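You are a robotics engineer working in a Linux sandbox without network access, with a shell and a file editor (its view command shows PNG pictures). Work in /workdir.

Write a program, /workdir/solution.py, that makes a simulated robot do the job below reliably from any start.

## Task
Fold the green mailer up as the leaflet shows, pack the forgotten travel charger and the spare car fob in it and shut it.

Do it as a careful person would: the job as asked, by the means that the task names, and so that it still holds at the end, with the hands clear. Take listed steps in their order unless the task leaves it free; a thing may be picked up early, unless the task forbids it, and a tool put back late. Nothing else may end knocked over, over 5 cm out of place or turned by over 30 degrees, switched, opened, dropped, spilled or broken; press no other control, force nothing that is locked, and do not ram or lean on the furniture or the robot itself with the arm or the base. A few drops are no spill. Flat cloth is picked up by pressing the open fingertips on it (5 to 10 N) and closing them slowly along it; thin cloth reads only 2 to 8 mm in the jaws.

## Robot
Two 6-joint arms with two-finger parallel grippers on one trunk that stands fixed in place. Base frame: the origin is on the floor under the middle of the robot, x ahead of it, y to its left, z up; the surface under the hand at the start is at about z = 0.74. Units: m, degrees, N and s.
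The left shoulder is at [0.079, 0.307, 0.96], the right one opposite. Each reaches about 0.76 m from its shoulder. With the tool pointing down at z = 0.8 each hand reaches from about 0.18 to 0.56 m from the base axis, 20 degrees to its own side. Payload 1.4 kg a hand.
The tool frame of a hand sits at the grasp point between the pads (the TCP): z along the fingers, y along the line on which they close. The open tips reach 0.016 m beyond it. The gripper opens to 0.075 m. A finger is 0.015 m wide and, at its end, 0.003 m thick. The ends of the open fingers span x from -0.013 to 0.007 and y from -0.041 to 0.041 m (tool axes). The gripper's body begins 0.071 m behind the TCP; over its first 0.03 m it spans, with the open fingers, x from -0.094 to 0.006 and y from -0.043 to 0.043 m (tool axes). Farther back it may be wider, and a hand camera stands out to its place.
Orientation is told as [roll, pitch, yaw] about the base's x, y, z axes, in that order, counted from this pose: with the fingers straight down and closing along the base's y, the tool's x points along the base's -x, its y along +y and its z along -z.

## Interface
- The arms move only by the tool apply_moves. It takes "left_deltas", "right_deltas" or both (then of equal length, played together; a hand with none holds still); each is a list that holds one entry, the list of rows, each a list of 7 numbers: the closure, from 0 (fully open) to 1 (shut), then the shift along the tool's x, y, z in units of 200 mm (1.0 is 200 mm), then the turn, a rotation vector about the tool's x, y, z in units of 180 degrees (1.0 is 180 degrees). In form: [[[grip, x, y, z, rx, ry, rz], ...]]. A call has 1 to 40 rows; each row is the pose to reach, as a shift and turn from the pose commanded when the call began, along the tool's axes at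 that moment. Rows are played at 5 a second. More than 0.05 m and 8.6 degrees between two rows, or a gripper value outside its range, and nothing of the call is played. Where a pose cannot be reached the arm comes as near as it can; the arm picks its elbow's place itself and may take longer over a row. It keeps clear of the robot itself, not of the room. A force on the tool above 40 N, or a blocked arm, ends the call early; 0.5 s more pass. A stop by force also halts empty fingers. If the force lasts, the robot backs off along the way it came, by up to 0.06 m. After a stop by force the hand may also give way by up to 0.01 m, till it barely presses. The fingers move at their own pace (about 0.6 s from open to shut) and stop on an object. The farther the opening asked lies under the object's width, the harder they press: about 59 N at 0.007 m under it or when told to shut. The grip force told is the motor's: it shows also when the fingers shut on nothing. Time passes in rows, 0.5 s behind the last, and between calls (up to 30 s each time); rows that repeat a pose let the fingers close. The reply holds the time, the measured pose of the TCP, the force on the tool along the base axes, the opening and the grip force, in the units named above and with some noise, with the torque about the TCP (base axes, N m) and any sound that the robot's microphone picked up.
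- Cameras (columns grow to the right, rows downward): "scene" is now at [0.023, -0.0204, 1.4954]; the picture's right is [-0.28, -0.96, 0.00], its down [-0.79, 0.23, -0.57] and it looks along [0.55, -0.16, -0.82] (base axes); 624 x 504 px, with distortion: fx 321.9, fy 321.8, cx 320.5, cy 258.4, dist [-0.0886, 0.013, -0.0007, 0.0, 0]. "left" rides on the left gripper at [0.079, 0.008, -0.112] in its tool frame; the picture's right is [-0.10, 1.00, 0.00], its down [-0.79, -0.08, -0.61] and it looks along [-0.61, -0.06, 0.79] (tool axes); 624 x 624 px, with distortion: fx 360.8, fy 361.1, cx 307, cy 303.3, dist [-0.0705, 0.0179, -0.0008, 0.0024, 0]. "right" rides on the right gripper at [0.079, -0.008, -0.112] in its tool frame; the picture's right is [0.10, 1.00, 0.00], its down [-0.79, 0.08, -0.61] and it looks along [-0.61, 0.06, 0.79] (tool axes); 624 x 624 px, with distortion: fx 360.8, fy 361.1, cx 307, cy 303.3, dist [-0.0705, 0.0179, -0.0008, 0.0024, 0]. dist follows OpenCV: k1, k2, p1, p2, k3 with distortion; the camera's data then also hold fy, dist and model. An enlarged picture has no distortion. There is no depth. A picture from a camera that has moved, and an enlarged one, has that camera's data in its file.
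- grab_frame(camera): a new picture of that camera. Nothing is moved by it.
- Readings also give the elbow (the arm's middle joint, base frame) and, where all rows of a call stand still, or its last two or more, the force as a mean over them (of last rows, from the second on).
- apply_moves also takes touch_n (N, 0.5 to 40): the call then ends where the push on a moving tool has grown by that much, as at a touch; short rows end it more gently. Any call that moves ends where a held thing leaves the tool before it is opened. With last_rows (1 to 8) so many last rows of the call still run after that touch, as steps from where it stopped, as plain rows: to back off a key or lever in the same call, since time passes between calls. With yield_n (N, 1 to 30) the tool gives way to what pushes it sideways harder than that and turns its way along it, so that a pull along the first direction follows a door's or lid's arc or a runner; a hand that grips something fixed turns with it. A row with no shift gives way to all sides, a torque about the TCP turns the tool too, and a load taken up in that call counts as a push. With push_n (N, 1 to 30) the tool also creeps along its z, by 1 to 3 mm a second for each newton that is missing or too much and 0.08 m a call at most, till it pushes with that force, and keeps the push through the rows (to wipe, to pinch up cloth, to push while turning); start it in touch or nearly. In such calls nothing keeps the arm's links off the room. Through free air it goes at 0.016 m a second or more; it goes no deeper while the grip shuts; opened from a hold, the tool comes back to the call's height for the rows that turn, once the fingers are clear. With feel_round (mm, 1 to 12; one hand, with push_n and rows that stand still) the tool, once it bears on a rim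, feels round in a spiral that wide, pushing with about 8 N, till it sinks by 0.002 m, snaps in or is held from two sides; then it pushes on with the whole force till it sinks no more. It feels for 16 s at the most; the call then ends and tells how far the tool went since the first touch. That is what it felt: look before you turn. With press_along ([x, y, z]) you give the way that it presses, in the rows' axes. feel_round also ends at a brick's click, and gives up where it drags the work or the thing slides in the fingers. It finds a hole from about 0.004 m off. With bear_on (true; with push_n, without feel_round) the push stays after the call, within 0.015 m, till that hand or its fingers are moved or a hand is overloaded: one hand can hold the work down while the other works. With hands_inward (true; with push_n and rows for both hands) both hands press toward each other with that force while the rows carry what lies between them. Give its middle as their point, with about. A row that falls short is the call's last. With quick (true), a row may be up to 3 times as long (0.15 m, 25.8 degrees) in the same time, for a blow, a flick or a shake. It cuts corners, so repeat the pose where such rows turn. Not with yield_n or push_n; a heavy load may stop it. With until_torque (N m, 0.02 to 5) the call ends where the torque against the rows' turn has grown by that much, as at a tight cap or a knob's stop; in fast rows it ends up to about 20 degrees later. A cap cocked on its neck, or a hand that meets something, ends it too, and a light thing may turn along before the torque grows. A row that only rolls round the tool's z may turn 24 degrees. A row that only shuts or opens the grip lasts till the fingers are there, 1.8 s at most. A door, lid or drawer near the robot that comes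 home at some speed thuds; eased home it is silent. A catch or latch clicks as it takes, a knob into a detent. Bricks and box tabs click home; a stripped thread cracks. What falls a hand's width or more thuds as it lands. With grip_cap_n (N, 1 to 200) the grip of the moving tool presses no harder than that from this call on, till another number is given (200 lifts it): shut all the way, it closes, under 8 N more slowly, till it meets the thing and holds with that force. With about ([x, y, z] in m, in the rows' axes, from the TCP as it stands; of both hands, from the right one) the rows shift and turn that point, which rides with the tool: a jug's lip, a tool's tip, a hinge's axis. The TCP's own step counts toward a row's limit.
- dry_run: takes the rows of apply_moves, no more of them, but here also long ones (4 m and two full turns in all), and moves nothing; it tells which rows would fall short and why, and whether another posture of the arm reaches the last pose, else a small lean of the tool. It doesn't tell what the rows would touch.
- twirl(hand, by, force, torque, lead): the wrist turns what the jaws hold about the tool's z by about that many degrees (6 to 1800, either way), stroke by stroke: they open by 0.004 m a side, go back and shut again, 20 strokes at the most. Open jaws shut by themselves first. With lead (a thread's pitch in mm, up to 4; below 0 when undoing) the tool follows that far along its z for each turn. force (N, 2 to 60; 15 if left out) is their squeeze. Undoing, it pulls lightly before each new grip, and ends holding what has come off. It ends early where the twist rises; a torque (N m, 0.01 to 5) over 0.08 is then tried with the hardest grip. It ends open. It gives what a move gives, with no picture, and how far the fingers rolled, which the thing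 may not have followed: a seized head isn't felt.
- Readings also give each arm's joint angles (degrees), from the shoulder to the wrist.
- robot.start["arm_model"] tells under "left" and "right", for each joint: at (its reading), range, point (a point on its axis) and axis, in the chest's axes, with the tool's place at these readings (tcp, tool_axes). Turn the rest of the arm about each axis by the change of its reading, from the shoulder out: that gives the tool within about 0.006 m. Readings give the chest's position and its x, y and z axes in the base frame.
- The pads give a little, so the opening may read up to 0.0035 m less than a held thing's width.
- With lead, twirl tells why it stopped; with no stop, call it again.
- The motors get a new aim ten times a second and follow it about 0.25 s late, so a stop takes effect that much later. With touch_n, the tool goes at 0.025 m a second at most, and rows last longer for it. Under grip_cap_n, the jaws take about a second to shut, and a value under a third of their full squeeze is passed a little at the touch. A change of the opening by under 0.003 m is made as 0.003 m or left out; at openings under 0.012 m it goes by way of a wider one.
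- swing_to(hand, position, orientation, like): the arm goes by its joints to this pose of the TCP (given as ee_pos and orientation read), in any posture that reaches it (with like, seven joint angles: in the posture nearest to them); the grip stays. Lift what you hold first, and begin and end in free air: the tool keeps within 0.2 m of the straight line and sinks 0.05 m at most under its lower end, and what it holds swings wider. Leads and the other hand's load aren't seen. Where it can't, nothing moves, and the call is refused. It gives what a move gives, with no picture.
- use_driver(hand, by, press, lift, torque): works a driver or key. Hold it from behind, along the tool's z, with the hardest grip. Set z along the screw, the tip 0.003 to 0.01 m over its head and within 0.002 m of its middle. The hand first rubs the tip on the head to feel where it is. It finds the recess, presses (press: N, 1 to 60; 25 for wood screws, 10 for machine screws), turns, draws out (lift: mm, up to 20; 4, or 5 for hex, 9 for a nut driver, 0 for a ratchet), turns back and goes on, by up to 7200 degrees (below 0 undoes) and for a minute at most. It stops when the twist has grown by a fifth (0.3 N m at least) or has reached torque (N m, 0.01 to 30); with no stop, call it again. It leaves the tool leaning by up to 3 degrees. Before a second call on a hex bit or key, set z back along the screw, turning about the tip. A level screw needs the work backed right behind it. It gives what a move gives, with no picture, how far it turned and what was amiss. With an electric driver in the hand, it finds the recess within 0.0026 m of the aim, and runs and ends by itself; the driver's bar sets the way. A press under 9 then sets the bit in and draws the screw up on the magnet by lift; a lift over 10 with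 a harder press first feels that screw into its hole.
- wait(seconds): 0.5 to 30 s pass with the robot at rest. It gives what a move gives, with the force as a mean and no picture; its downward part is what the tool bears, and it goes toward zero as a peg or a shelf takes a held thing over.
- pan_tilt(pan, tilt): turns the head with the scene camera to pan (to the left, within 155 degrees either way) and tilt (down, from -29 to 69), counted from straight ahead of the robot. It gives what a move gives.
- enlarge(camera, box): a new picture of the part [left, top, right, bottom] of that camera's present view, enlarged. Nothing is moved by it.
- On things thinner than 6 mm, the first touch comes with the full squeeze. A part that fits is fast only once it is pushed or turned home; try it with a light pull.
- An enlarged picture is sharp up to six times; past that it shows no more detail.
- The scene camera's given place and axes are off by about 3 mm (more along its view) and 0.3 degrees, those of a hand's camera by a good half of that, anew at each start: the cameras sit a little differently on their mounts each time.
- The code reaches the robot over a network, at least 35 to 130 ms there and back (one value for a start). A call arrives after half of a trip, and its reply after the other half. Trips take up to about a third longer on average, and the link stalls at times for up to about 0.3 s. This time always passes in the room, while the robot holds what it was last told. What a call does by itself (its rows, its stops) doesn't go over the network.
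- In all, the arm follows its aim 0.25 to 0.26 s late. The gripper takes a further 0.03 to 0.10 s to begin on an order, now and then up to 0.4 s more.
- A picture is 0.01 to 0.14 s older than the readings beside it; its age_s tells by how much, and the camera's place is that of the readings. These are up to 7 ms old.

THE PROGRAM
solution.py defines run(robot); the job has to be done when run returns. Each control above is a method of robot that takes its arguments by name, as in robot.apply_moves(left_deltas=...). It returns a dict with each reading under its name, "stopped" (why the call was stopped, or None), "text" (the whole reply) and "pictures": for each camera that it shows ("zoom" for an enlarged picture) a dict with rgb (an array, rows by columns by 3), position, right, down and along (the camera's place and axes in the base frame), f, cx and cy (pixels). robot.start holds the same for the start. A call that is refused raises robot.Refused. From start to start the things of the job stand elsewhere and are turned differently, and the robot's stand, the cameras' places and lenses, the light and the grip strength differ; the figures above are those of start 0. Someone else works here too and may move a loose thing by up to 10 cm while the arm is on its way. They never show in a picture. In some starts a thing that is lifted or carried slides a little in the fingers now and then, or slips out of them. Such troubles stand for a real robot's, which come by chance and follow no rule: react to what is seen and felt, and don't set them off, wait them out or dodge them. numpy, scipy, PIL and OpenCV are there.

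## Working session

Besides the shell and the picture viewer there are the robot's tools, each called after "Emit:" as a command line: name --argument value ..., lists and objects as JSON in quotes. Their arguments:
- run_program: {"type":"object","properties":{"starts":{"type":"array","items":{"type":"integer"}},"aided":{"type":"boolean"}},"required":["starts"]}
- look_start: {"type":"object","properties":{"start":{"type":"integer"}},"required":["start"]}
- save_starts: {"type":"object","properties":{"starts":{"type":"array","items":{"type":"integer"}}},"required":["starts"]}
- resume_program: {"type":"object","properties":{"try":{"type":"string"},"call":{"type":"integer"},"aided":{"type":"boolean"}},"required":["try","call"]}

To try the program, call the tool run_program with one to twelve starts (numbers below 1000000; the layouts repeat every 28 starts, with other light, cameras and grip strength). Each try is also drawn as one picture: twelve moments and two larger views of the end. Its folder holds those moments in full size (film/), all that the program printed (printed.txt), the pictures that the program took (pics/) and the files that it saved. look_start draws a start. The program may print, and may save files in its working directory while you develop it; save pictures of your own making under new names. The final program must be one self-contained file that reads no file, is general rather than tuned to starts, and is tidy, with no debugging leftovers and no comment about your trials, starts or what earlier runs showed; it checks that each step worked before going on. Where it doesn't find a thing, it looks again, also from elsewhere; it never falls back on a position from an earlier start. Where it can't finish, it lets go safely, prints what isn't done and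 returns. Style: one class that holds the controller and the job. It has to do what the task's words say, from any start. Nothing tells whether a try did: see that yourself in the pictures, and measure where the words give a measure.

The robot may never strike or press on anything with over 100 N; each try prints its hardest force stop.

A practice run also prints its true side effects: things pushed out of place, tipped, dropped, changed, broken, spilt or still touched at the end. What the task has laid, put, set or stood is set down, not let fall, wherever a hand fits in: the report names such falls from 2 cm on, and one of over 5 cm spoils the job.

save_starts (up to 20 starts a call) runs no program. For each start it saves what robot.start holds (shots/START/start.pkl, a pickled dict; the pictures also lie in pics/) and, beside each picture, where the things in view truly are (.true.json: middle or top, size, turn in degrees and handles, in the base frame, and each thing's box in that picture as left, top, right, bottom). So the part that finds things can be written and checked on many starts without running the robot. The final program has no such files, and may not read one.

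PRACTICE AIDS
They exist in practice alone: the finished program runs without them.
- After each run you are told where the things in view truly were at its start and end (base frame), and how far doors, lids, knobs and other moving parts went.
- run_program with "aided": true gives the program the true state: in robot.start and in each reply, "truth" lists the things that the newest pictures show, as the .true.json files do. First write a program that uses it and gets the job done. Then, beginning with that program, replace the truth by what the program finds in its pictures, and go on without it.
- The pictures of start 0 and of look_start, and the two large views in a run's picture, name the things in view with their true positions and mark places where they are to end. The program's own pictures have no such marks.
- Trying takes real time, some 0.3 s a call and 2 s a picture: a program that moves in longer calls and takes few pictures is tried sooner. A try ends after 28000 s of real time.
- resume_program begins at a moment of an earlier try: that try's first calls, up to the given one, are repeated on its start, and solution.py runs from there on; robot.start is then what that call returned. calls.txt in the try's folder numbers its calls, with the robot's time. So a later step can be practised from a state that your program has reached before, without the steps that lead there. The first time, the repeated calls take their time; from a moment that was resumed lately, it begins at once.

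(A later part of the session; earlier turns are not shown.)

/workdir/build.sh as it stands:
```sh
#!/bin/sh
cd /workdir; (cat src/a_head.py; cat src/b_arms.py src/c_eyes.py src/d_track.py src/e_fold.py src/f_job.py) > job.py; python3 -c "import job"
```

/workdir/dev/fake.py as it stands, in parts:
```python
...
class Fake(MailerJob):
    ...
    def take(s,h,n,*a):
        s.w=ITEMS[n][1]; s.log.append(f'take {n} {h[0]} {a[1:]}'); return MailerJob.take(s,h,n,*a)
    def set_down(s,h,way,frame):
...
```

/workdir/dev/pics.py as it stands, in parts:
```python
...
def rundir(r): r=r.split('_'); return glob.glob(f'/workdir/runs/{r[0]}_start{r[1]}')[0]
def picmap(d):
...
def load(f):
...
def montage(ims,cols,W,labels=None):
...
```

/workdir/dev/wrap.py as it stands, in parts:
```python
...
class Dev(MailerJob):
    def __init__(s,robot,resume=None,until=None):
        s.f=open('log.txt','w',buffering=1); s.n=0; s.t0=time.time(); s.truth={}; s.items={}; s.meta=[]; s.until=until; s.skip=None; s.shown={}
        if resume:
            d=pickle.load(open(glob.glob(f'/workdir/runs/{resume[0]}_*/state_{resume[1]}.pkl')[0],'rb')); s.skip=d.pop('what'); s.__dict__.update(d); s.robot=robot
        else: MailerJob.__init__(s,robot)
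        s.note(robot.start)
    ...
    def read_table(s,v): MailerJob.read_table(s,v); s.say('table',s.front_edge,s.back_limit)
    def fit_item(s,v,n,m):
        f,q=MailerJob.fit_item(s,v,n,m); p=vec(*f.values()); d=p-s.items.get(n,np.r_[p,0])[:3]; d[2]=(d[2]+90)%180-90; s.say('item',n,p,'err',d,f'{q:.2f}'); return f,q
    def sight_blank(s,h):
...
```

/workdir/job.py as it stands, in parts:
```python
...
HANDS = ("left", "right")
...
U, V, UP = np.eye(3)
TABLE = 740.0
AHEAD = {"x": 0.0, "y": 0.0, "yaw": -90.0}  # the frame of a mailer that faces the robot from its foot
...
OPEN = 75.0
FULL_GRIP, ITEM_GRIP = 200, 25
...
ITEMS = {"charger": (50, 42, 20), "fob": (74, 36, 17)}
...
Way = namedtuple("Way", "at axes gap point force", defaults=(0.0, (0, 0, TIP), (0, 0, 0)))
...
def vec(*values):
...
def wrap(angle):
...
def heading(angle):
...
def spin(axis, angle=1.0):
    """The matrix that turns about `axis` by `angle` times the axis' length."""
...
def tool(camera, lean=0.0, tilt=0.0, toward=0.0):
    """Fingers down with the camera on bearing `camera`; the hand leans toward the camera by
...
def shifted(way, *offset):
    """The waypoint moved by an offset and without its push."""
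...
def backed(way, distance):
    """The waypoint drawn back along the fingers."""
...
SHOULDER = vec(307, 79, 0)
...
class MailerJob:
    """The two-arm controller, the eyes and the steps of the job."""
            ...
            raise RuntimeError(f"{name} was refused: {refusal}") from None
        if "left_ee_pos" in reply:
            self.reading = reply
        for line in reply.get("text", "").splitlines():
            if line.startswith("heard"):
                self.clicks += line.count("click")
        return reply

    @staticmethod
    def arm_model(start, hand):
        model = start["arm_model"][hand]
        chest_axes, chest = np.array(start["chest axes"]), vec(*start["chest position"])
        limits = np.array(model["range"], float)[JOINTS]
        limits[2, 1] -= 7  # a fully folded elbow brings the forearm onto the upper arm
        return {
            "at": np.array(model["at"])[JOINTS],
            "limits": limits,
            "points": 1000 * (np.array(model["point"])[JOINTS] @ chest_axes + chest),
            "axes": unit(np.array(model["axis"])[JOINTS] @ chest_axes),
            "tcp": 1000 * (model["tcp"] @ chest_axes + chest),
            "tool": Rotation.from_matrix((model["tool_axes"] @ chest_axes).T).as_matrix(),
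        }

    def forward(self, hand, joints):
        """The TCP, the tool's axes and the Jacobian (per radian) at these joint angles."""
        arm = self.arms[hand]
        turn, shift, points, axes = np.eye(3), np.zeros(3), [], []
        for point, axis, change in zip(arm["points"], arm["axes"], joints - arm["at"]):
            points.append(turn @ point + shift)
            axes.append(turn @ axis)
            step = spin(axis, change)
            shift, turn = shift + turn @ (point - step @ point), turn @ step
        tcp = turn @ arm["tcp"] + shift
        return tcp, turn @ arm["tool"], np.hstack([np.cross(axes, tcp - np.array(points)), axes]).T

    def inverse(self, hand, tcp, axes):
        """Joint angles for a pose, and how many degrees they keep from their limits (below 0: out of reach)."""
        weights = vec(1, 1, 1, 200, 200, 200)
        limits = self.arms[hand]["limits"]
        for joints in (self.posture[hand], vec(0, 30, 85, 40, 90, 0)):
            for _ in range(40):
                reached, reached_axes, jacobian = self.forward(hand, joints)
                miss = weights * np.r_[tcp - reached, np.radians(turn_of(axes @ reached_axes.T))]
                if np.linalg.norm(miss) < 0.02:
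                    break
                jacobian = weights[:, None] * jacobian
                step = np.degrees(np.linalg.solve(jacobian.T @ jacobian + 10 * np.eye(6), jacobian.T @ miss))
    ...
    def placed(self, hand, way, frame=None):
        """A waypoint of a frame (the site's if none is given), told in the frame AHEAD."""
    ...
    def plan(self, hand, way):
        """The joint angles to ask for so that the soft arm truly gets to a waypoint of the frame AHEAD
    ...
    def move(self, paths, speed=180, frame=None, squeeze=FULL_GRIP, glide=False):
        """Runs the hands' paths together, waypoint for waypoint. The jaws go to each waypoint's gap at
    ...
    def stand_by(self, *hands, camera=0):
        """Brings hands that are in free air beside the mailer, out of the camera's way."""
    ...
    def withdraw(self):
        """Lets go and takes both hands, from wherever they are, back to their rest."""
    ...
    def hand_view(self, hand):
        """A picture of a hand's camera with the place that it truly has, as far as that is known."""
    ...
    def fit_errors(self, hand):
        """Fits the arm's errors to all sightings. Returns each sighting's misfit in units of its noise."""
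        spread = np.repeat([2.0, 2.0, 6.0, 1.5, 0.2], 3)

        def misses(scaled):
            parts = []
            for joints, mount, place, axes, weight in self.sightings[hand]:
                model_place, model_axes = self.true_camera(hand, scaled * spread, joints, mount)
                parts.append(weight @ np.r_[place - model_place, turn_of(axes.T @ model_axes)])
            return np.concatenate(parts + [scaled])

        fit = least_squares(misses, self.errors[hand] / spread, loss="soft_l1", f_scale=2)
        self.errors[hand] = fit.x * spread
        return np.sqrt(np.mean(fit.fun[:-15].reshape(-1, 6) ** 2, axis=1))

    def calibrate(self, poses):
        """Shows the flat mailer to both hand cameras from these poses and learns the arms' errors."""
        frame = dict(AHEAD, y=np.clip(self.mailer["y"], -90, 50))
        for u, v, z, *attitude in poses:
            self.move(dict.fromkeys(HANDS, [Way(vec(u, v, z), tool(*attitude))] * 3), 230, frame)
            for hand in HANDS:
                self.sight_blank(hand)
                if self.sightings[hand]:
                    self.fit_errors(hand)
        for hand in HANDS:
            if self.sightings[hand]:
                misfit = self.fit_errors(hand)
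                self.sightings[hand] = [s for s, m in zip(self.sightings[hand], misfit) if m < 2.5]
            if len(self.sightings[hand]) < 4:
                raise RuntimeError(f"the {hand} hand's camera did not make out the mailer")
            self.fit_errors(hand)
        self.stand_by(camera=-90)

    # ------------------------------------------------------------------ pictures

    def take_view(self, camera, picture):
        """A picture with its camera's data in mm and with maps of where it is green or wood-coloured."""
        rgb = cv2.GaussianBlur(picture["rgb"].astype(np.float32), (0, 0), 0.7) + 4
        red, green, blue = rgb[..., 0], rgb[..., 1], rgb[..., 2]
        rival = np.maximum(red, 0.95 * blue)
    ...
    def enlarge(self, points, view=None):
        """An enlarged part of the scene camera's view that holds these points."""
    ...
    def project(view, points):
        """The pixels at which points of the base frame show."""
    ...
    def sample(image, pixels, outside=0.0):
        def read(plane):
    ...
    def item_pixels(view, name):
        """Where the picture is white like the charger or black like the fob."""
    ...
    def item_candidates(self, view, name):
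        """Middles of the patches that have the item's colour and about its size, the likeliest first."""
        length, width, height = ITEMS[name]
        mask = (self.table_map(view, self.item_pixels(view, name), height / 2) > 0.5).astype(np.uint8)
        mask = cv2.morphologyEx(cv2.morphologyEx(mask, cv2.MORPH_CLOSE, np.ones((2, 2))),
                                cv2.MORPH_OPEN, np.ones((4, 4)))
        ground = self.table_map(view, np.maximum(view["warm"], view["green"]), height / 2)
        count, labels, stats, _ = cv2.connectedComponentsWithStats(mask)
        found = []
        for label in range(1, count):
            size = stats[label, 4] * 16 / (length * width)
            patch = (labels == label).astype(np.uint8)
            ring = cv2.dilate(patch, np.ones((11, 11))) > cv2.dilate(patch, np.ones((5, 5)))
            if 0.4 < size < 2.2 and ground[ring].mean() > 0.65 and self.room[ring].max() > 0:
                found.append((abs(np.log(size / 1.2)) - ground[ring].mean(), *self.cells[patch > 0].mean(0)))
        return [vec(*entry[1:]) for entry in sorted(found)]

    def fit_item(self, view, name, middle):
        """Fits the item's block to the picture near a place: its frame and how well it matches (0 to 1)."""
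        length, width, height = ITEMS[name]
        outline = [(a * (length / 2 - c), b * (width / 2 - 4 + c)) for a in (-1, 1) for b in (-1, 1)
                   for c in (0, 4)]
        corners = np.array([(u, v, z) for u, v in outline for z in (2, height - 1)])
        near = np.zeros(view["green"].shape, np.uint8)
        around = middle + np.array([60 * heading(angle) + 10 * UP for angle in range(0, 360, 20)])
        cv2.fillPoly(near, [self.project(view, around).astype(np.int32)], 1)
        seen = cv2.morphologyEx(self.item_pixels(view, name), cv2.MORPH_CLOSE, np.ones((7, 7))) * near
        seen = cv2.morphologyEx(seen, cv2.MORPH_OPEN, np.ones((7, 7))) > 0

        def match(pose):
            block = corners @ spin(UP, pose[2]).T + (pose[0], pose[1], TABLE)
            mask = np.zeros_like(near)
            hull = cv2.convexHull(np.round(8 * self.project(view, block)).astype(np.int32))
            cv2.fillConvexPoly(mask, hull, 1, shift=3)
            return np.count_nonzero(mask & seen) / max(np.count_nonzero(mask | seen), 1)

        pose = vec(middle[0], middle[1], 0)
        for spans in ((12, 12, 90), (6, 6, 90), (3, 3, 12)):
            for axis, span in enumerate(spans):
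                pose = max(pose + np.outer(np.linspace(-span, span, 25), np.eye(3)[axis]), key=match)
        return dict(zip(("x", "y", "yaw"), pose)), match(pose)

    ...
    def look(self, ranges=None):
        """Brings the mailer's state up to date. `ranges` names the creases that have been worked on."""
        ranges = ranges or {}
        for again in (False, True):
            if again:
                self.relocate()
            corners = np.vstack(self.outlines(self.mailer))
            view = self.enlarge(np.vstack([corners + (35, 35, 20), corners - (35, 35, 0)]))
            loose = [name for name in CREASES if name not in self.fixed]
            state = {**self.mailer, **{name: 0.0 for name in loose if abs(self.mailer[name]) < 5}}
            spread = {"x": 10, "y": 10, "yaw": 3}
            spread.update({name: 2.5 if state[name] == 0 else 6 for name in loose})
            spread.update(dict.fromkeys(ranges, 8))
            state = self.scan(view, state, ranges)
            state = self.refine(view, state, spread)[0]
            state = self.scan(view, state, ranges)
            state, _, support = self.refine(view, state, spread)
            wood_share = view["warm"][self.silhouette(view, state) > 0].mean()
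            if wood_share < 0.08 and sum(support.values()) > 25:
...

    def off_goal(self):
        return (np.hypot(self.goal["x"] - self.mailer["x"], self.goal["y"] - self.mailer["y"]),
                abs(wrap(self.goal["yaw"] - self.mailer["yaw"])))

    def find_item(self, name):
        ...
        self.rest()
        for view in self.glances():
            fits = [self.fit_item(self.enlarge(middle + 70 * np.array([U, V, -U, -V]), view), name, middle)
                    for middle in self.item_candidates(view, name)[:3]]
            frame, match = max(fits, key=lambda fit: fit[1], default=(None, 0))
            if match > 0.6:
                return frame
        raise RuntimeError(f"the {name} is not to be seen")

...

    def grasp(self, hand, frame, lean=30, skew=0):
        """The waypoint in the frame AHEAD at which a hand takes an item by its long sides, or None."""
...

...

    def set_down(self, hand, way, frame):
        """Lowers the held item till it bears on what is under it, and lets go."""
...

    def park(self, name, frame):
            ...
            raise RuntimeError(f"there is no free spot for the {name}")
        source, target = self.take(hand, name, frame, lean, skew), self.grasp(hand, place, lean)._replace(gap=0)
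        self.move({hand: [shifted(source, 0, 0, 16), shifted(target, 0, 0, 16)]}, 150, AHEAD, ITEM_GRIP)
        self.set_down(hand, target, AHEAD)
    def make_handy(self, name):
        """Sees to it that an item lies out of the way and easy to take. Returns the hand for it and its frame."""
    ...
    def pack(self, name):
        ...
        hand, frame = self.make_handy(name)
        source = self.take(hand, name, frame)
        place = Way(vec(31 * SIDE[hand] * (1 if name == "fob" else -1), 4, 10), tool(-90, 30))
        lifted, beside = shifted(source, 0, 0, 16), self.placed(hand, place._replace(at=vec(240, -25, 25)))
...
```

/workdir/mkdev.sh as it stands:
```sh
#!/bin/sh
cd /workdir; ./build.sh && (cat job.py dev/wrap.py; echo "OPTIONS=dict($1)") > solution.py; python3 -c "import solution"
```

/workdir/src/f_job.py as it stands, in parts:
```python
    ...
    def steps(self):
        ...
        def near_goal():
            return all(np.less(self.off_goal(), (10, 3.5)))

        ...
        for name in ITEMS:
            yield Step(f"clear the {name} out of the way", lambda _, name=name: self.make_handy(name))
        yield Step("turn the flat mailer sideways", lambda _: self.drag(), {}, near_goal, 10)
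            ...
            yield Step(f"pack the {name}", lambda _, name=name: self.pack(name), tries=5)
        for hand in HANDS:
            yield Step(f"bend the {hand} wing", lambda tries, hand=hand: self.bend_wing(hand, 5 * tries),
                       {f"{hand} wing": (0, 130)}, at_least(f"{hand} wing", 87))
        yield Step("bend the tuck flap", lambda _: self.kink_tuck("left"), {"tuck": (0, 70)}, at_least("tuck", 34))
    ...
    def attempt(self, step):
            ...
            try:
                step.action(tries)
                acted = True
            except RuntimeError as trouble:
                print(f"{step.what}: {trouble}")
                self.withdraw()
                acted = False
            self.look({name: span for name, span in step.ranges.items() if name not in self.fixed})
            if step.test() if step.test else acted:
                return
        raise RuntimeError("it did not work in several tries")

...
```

View /workdir/tmp/a.png

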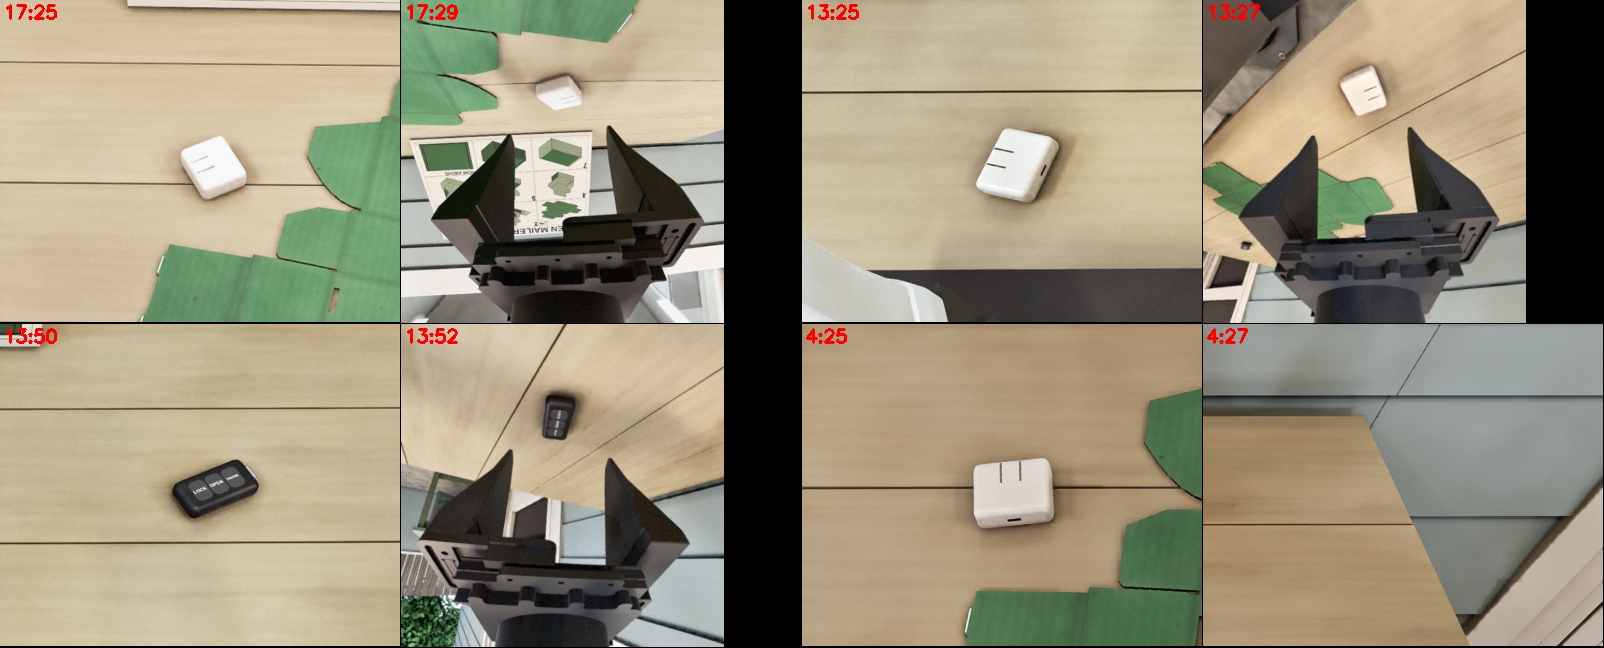

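```bash
cd /workdir; cat > tmp/i1.py <<'E'
import sys; sys.path[:0]=['/workdir','/workdir/dev']
from job import *; from pics import *
import pickle,re
ims=[];lab=[]
j=MailerJob.__new__(MailerJob); j.wood={}
for r,n,c in [('049_17',25,'scene'),('049_17',29,'left'),('049_13',25,'scene'),('049_13',27,'left'),('049_4',25,'scene'),('049_4',29,'left'),('049_24',26,'scene'),('049_24',29,'left')]:
    d=rundir(r); p=load(picmap(d)[n]); j.wood={}
    v=j.take_view('left',p)
    L=[l for l in open(d+'/log.txt') if l.startswith(f'[{n} ') and 'item charger' in l][0]
    a=[np.array(x.split(),float) for x in re.findall(r'\[([^\]t]*)\]',L)]; t=a[0]-a[1]
    m=vec(t[0],t[1],TABLE)
    ring=j.project(v,m+np.array([R*heading(a) for a in range(0,360,10) for R in (55,65,75)]))
    col=j.sample(v['rgb'],ring)[j.sample(v['warm'],ring)>.5]; w=np.median(col,0)
    c=v['rgb']/w; tint=np.log(c[...,2]/c[...,0])/np.log(w[0]/w[2])
    q=j.project(v,m+10*UP); h=int(np.ptp(ring,axis=0).max()*.4); sl=np.s_[max(0,int(q[1])-h):int(q[1])+h,max(0,int(q[0])-h):int(q[0])+h]
    ims+=[p['rgb'][sl][...,::-1],np.dstack([(tint>.42)*255,(tint>.22)*255,(tint>.1)*255])[sl].astype('u1'),np.dstack([(c[...,2]>1.2)*255,(c[...,2]>1.05)*255,(c[...,2]>.9)*255])[sl].astype('u1')]
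montage(ims,6,240)
E
python3 tmp/i1.py
```

```text
(no output)
```

View /workdir/tmp/a.png

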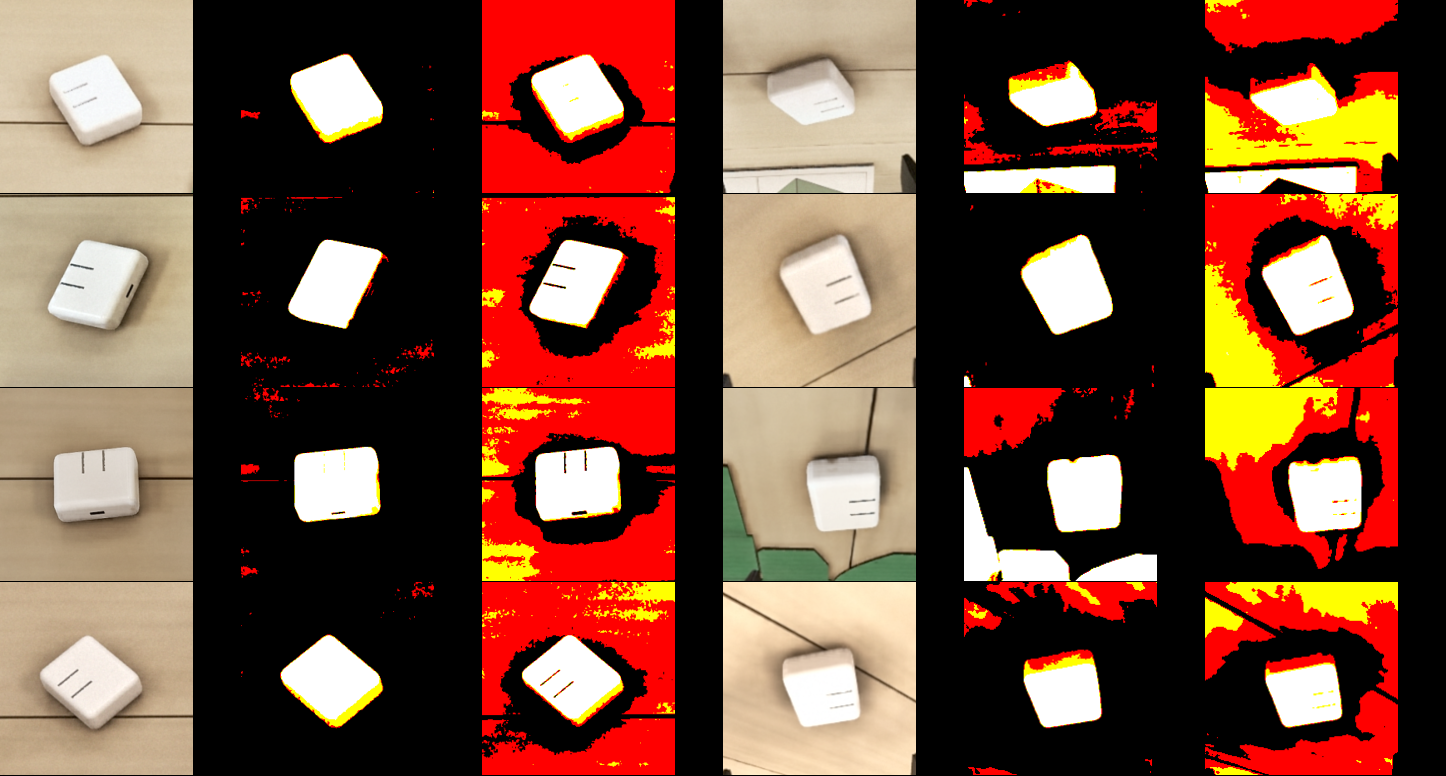

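```bash
cd /workdir; python3 - <<'E'
import re
def sub(f,a,b,n=1):
    s=open(f).read(); assert s.count(a)>=1,(f,a[:60]); open(f,'w').write(s.replace(a,b) if n==0 else s.replace(a,b,n))
s=open('src/c_eyes.py').read()
i=s.index('    def fit_item(')
s=s[:i]+'''    def fit_item(self, view, name, frame, turn=90):
        """Fits the item's block to the picture near a frame: its frame and how well it matches (0 to 1).
        Its top has to show in the item's colour; its sides, which lie in the shade, may."""
        length, width, height = ITEMS[name]
        top = np.array([(a * (length / 2 - 1 - c), b * (width / 2 - 5 + c), height - 1)
                        for a in (-1, 1) for b in (-1, 1) for c in (0, 4)])
        block = np.vstack([top, top * (1.04, 1.04, 0)])

        def cover(points, pose):
            mask = np.zeros(view["green"].shape, np.uint8)
            pixels = self.project(view, points @ spin(UP, pose[2]).T + (pose[0], pose[1], TABLE))
            return cv2.fillConvexPoly(mask, cv2.convexHull(np.round(8 * pixels).astype(np.int32)), 1, shift=3) > 0

        def match(pose):
            face = cover(top, pose)
            return np.count_nonzero(face & seen) / max(np.count_nonzero(face | (seen & ~cover(block, pose))), 1)

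        pose = vec(frame["x"], frame["y"], frame["yaw"])
        near = cover(np.array([62 * heading(angle) + 10 * UP for angle in range(0, 360, 20)]), pose)
        seen = cv2.morphologyEx(self.item_pixels(view, name), cv2.MORPH_CLOSE, np.ones((7, 7))) * near
        seen = cv2.morphologyEx(seen, cv2.MORPH_OPEN, np.ones((7, 7))) > 0
        for spans in ((18, 18, turn), (6, 6, turn), (3, 3, 8)):
            for axis, span in enumerate(spans):
                pose = max(pose + np.outer(np.linspace(-span, span, 25), np.eye(3)[axis]), key=match)
        return dict(zip(("x", "y", "yaw"), pose)), match(pose)
'''
open('src/c_eyes.py','w').write(s)
sub('src/c_eyes.py','''            if 0.4 < size < 2.2 and ground[ring].mean() > 0.65 and self.room[ring].max() > 0:
                found.append((abs(np.log(size / 1.2)) - ground[ring].mean(), *self.cells[patch > 0].mean(0)))
''','''            middle = self.cells[patch > 0].mean(axis=0)
            within_reach = np.hypot(middle[0] - SHOULDER[1], abs(middle[1]) - SHOULDER[0]) < 720
            if 0.4 < size < 2.2 and ground[ring].mean() > 0.65 and self.room[ring].max() > 0 and within_reach:
                found.append((abs(np.log(size / 1.2)) - ground[ring].mean(), *middle))
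''')
sub('src/d_track.py','''            fits = [self.fit_item(self.enlarge(middle + 70 * np.array([U, V, -U, -V]), view), name, middle)
                    for middle in self.item_candidates(view, name)[:3]]
            frame, match = max(fits, key=lambda fit: fit[1], default=(None, 0))
            if match > 0.6:
                return frame
''','''            for middle in self.item_candidates(view, name)[:4]:
                close = self.enlarge(middle + 70 * np.array([U, V, -U, -V]), view)
                frame, match = self.fit_item(close, name, {"x": middle[0], "y": middle[1], "yaw": 0})
                if match > 0.75:
                    return frame
''')
s=open('src/d_track.py').read()
i=s.index('    def grasp('); k=s.index('    def set_down(')
s=s[:i]+'''    @staticmethod
    def hover(way):
        return shifted(backed(way, 30), 0, 0, 75)

    def grasp(self, hand, frame, lean=30, skew=0):
        """The waypoint in an item's frame at which a hand can take it by its long sides, or None."""
        options = []
        for camera in (skew, skew + 180):
            grip = Way(7 * UP, tool(camera, lean), OPEN)
            way = self.placed(hand, grip, frame)
            lens = way.at + way.axes @ (79, 0, -128)
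            if lens[1] > 185 and min(self.plan(hand, w)[1] for w in (way, self.hover(way))) > 5:
                options.append((np.linalg.norm(lens - SHOULDER), grip))
        return min(options, key=lambda option: option[0], default=(0, None))[1]

    def take(self, hand, name, frame, grip):
        """Aims at an item with the hand's camera and grips it. Returns the waypoint of the grip."""
        self.move({hand: [self.hover(self.placed(hand, grip, frame))] * 3}, 230, AHEAD)
        frame, match = self.fit_item(self.hand_view(hand), name, frame, 8)
        if match < 0.65:
            raise RuntimeError(f"the {name} is no longer where it was seen")
        way = self.placed(hand, grip, frame)
        self.move({hand: [shifted(backed(way, 20), 0, 0, 20), backed(way, 20), way]}, 100, AHEAD)
        way = way._replace(gap=0)
        self.move({hand: [way]}, frame=AHEAD, squeeze=ITEM_GRIP)
        if min(abs(self.width(hand) + 1 - side) for side in ITEMS[name][:2] if side < 60) > 5:
            raise RuntimeError(f"the jaws did not shut on the {name}'s sides")
        self.loads[hand] = way
        return way

'''+s[k:]
open('src/d_track.py','w').write(s)
sub('src/d_track.py','''        source, target = self.take(hand, name, frame, lean, skew), self.grasp(hand, place, lean)._replace(gap=0)
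''','''        source = self.take(hand, name, frame, self.grasp(hand, frame, lean, skew))
        target = self.placed(hand, self.grasp(hand, place, lean), place)._replace(gap=0)
''')
sub('src/d_track.py','source = self.take(hand, name, frame)\n','source = self.take(hand, name, frame, self.grasp(hand, frame))\n')
sub('src/f_job.py','lambda _, name=name: self.make_handy(name))','lambda _, name=name: self.make_handy(name), tries=6)')
sub('src/b_arms.py','''        frame = dict(AHEAD, y=np.clip(self.mailer["y"], -90, 50))
''','''        frame = dict(AHEAD, y=np.clip(self.mailer["y"], -90, 50))
        before, known = self.mailer, ({hand: self.sightings[hand][:] for hand in HANDS}, dict(self.errors))
''')
sub('src/b_arms.py','''        for hand in HANDS:
            if self.sightings[hand]:
                misfit''','''        self.stand_by(camera=-90)
        self.look()
        if any(np.greater(self.apart(before), (4, 1.5))):
            self.sightings, self.errors = known
            raise RuntimeError("the mailer has been moved")
        for hand in HANDS:
            if self.sightings[hand]:
                misfit''')
sub('src/b_arms.py','''            self.fit_errors(hand)
        self.stand_by(camera=-90)
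''' if False else '''did not make out the mailer")
            self.fit_errors(hand)
        self.stand_by(camera=-90)
''','''did not make out the mailer")
            self.fit_errors(hand)
''')
sub('src/b_arms.py','np.repeat([2.0, 2.0, 6.0, 1.5, 0.2], 3)','np.repeat([2.5, 3.0, 6.0, 1.5, 0.2], 3)')
sub('src/d_track.py','''    def off_goal(self):
        return (np.hypot(self.goal["x"] - self.mailer["x"], self.goal["y"] - self.mailer["y"]),
                abs(wrap(self.goal["yaw"] - self.mailer["yaw"])))
''','''    def apart(self, frame):
        """How far the mailer is from a frame, and how far it is turned from it."""
        return (np.hypot(frame["x"] - self.mailer["x"], frame["y"] - self.mailer["y"]),
                abs(wrap(frame["yaw"] - self.mailer["yaw"])))
''')
sub('src/f_job.py','self.off_goal()','self.apart(self.goal)',0)
sub('src/f_job.py','''            try:
                step.action(tries)
                acted = True
            except RuntimeError as trouble:
                print(f"{step.what}: {trouble}")
                self.withdraw()
                acted = False
            self.look({name: span for name, span in step.ranges.items() if name not in self.fixed})
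''','''            try:
                step.action(tries)
                self.look(step.ranges)
                acted = True
            except RuntimeError as trouble:
                print(f"{step.what}: {trouble}")
                self.withdraw()
                self.look(step.ranges)
                acted = False
''')
sub('src/d_track.py','ranges = ranges or {}\n','ranges = {name: span for name, span in (ranges or {}).items() if name not in self.fixed}\n')
# dev
sub('dev/wrap.py',"f'/workdir/runs/{resume[0]}_*/state_{resume[1]}.pkl'","f'/workdir/runs/{resume[0]}*/state_{resume[1]}.pkl'")
sub('dev/wrap.py','def fit_item(s,v,n,m):\n        f,q=MailerJob.fit_item(s,v,n,m)','def fit_item(s,v,n,*a):\n        f,q=MailerJob.fit_item(s,v,n,*a)')
sub('dev/fake.py','def fit_item(s,v,n,m)','def fit_item(s,v,n,*a)')
sub('dev/fake.py',"s.log.append(f'take {n} {h[0]} {a[1:]}')","s.log.append(f'take {n} {h[0]}')")
E
./build.sh
cat > tmp/i2.py <<'E'
import sys; sys.path[:0]=['/workdir','/workdir/dev']
from job import *; from pics import *
import pickle,re,time
np.set_printoptions(precision=1,suppress=True)
j=MailerJob.__new__(MailerJob)
for r in ('049_17','049_13','049_4','049_24'):
    d=rundir(r); P=picmap(d); st=pickle.load(open(d+'/state_22.pkl','rb')); seen=set()
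    for L in open(d+'/log.txt'):
        if ' item ' not in L: continue
        n=int(L[1:].split()[0]); name=L.split()[3]
        if n in seen or (r=='049_17' and n>30): continue
        seen.add(n)
        a=[np.array(x.split(),float) for x in re.findall(r'\[([^\]t]*)\]',L)]; t=a[0]-a[1]
        hand='scene' not in P[n] and 'zoom' not in P[n]; j.wood=dict(st['wood'])
        v=j.take_view(P[n].split('_')[-1][:-4] if hand else 'scene',load(P[n])); t0=time.time()
        f,q=j.fit_item(v,name,dict(x=t[0],y=t[1],yaw=t[2]+3) if hand else dict(x=a[0][0],y=a[0][1],yaw=0),8 if hand else 90); e=vec(*f.values())-t; e[2]=(e[2]+90)%180-90
        print(r,n,name,'hand' if hand else 'scene',e,'%.2f'%q,'old',a[1],'%.1fs'%(time.time()-t0))
E
python3 tmp/i2.py
```

```text
049_17 25 charger scene [-3.1  1.4 -0.7] 0.99 old [ 2.9  1.1 -5.5] 0.0s
049_17 26 charger scene [216.4  59.8  33.3] 0.53 old [231.4  65.8 -26. ] 0.0s
049_17 27 charger scene [ 207.7 -181.2  -71.7] 0.44 old [ 226.2 -181.2  -35.5] 0.0s
049_17 29 charger hand [-5.5 -4.8  2.3] 0.99 old [17.2  4.1 83. ] 0.0s
049_13 25 charger scene [ 4.1 -0.4 -0.2] 0.99 old [ 5.1  1.4 -3. ] 0.0s
049_13 27 charger hand [-1.5  6.   0.3] 0.99 old [ 3.9  5.9 -2. ] 0.0s
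049_13 36 charger scene [ 4.  -0.6  0.3] 0.99 old [ 5.   1.6 -4. ] 0.0s
049_13 38 charger hand [-1.   6.  -0.3] 0.99 old [4.5 6.6 1.5] 0.0s
049_13 46 charger scene [ 3.8 -0.2  0.7] 0.99 old [6.5 3.8 3.5] 0.0s
049_13 50 fob scene [ 2.4  8.7 -0.2] 0.99 old [6.4 4.2 3.5] 0.1s
049_13 52 fob hand [-4.8  9.5 -5.7] 0.94 old [ 6.4  5.2 -2. ] 0.1s
049_13 60 fob scene [ 1.   6.4 -0.8] 0.98 old [ 5.   4.9 -1.5] 0.1s
049_4 25 charger scene [-0.4  0.5  0.5] 0.99 old [1.6 1.  1.5] 0.0s
049_4 26 charger scene [ 110.  -917.4    4. ] 0.47 old [  90.7 -906.4   53. ] 0.0s
049_4 27 charger scene [ 334.6 -930.7   -7. ] 0.28 old [ 338.4 -914.2  -90. ] 0.0s
049_4 29 charger hand [ 15.5 -12.2  -5.7] 0.94 old [-0.9  2.   1.5] 0.1s
049_4 37 charger scene [-0.2  0.9 -1.2] 0.99 old [3.3 3.2 5. ] 0.0s
049_4 38 charger scene [   73.5 -1000.2   -77.5] 0.48 old [  53.2 -987.7  -31. ] 0.0s
049_4 39 charger scene [ 295.1 -996.5    5. ] 0.28 old [ 296.6 -995.     5. ] 0.0s
049_4 43 fob scene [0.9 1.4 0.3] 0.97 old [ 0.6  1.4 -1. ] 0.1s
049_4 45 fob hand [-2.5  0.5  2.3] 0.93 old [-0.4 -2.9 -2.5] 0.1s
049_4 57 fob scene [-0.2  2.3 -1.7] 0.93 old [-0.2  3.3 -1. ] 0.1s
049_4 58 fob scene [-196.5  980.8   12. ] 0.42 old [-192.   987.3   12. ] 0.1s
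049_4 60 fob hand [-4.5  5.  -5. ] 0.84 old [0.5 1.1 2.5] 0.1s
049_4 68 fob scene [0.  2.1 1. ] 0.89 old [-0.   2.9 -1. ] 0.1s
049_4 69 fob scene [-189.7  999.7   29. ] 0.42 old [-184.2 1006.2   29. ] 0.1s
049_24 25 charger scene [ 341.  -226.1  -48. ] 0.45 old [ 359.  -227.6  -40.5] 0.0s
049_24 26 charger scene [-2.6  3.1  1. ] 0.99 old [ 2.2  5.6 -6. ] 0.0s
049_24 27 charger scene [ 354.2 -355.9    8. ] 0.40 old [ 357.7 -357.4    2. ] 0.0s
049_24 29 charger hand [5.5 6.8 1. ] 0.93 old [ 7.2  8.9 87. ] 0.1s
049_24 37 charger scene [ 266.7 -276.4   60.7] 0.52 old [ 279.2 -272.6   11.5] 0.0s
049_24 38 charger scene [-2.2  2.5  0.7] 0.99 old [7.5 7.  4. ] 0.0s
049_24 39 charger scene [ 274.3 -401.9   56.5] 0.39 old [ 277.8 -403.1   50. ] 0.0s
049_24 43 fob scene [-1.8  7.1  1.8] 0.98 old [1.2 4.1 4.5] 0.1s
049_24 44 fob scene [-232.3 -330.1   72. ] 0.38 old [-232.8 -323.1   60. ] 0.1s
049_24 46 fob hand [ 4.5  5.5 -4.3] 0.94 old [5.2 6.1 0. ] 0.1s
049_24 54 fob scene [-3.8  4.2  0. ] 0.94 old [ 1.   3.5 -1. ] 0.1s
```

```bash
cd /workdir; ./mkdev.sh ""; (timeout 500 python3 dev/fake.py 0,2,4,6,8,10,12,14,16,18,20,22,24,26 > tmp/f0.txt 2>&1 & timeout 500 python3 dev/fake.py 1,3,5,7,9,11,13,15,17,19,21,23,25,27 > tmp/f1.txt 2>&1; wait); cat tmp/f0.txt tmp/f1.txt | grep -v '^The mailer' | cut -c1-170 | grep -v "^[0-9]* t[0-9]* edge" | head -40; grep -c '^The mailer' tmp/f0.txt tmp/f1.txt
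```

```text
  0 raise the front wall [7/13] arms tip/fin 19@12
  0 raise the front wall [8/7] arms tip/fin 24@0
  2 raise the front wall [7/13] arms fin/tip 20@12
  2 raise the front wall [8/7] arms fin/tip 25@0
  4 raise the front wall [7/13] arms tip/fin 19@12
  4 raise the front wall [8/7] arms tip/fin 24@0
  6 raise the front wall [7/13] arms fin/tip 20@12
  6 raise the front wall [8/7] arms fin/tip 25@0
  8 raise the front wall [7/13] arms tip/fin 19@12
  8 raise the front wall [8/7] arms tip/fin 24@0
  10 raise the front wall [7/13] arms fin/tip 20@12
  10 raise the front wall [8/7] arms fin/tip 25@0
  12 raise the front wall [7/13] arms tip/fin 19@12
  12 raise the front wall [8/7] arms tip/fin 24@0
  14 raise the front wall [7/13] arms tip/fin 19@12
  14 raise the front wall [8/7] arms tip/fin 24@0
  16 raise the front wall [7/13] arms fin/tip 20@12
  16 raise the front wall [8/7] arms fin/tip 25@0
  18 raise the front wall [7/13] arms fin/tip 20@12
  18 raise the front wall [8/7] arms fin/tip 25@0
  20 raise the front wall [7/13] arms tip/fin 19@12
  20 raise the front wall [8/7] arms tip/fin 24@0
  22 raise the front wall [7/13] arms tip/fin 19@12
  22 raise the front wall [8/7] arms tip/fin 24@0
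  24 raise the front wall [7/13] arms fin/tip 20@12
  24 raise the front wall [8/7] arms fin/tip 25@0
  26 raise the front wall [7/13] arms tip/fin 19@12
  26 raise the front wall [8/7] arms tip/fin 24@0
  1 clear the charger out of the way [2/12] l:leaflet -14@9
  1 clear the charger out of the way [3/7] l:leaflet -25@6
  1 clear the charger out of the way [4/1] l:leaflet -10@0
  1 clear the charger out of the way [5/8] l:leaflet -10@0
  1 raise the front wall [7/13] arms tip/fin 19@12
  1 raise the front wall [8/7] arms tip/fin 24@0
  3 raise the front wall [7/13] arms tip/fin 19@12
  3 raise the front wall [8/7] arms tip/fin 24@0
  5 raise the front wall [7/13] arms tip/fin 19@12
  5 raise the front wall [8/7] arms tip/fin 24@0
  7 raise the front wall [7/13] arms fin/tip 20@12
  7 raise the front wall [8/7] arms fin/tip 25@0
tmp/f0.txt:14
tmp/f1.txt:14
```

```bash
cd /workdir; cat tmp/f0.txt tmp/f1.txt | grep -v '^The mailer\|raise the front wall' | cut -c1-170 | grep -v "^[0-9]* t[0-9]* edge" | awk '{k=$1" "$2" "$3" "$4" "$NF} !s[$1$2$3$4]++' | head -30
```

```text
  1 clear the charger out of the way [2/12] l:leaflet -14@9
  13 clear the charger out of the way [3/6] l:plate 15@4
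  17 clear the charger out of the way [3/8] l:leaflet 12@7
```

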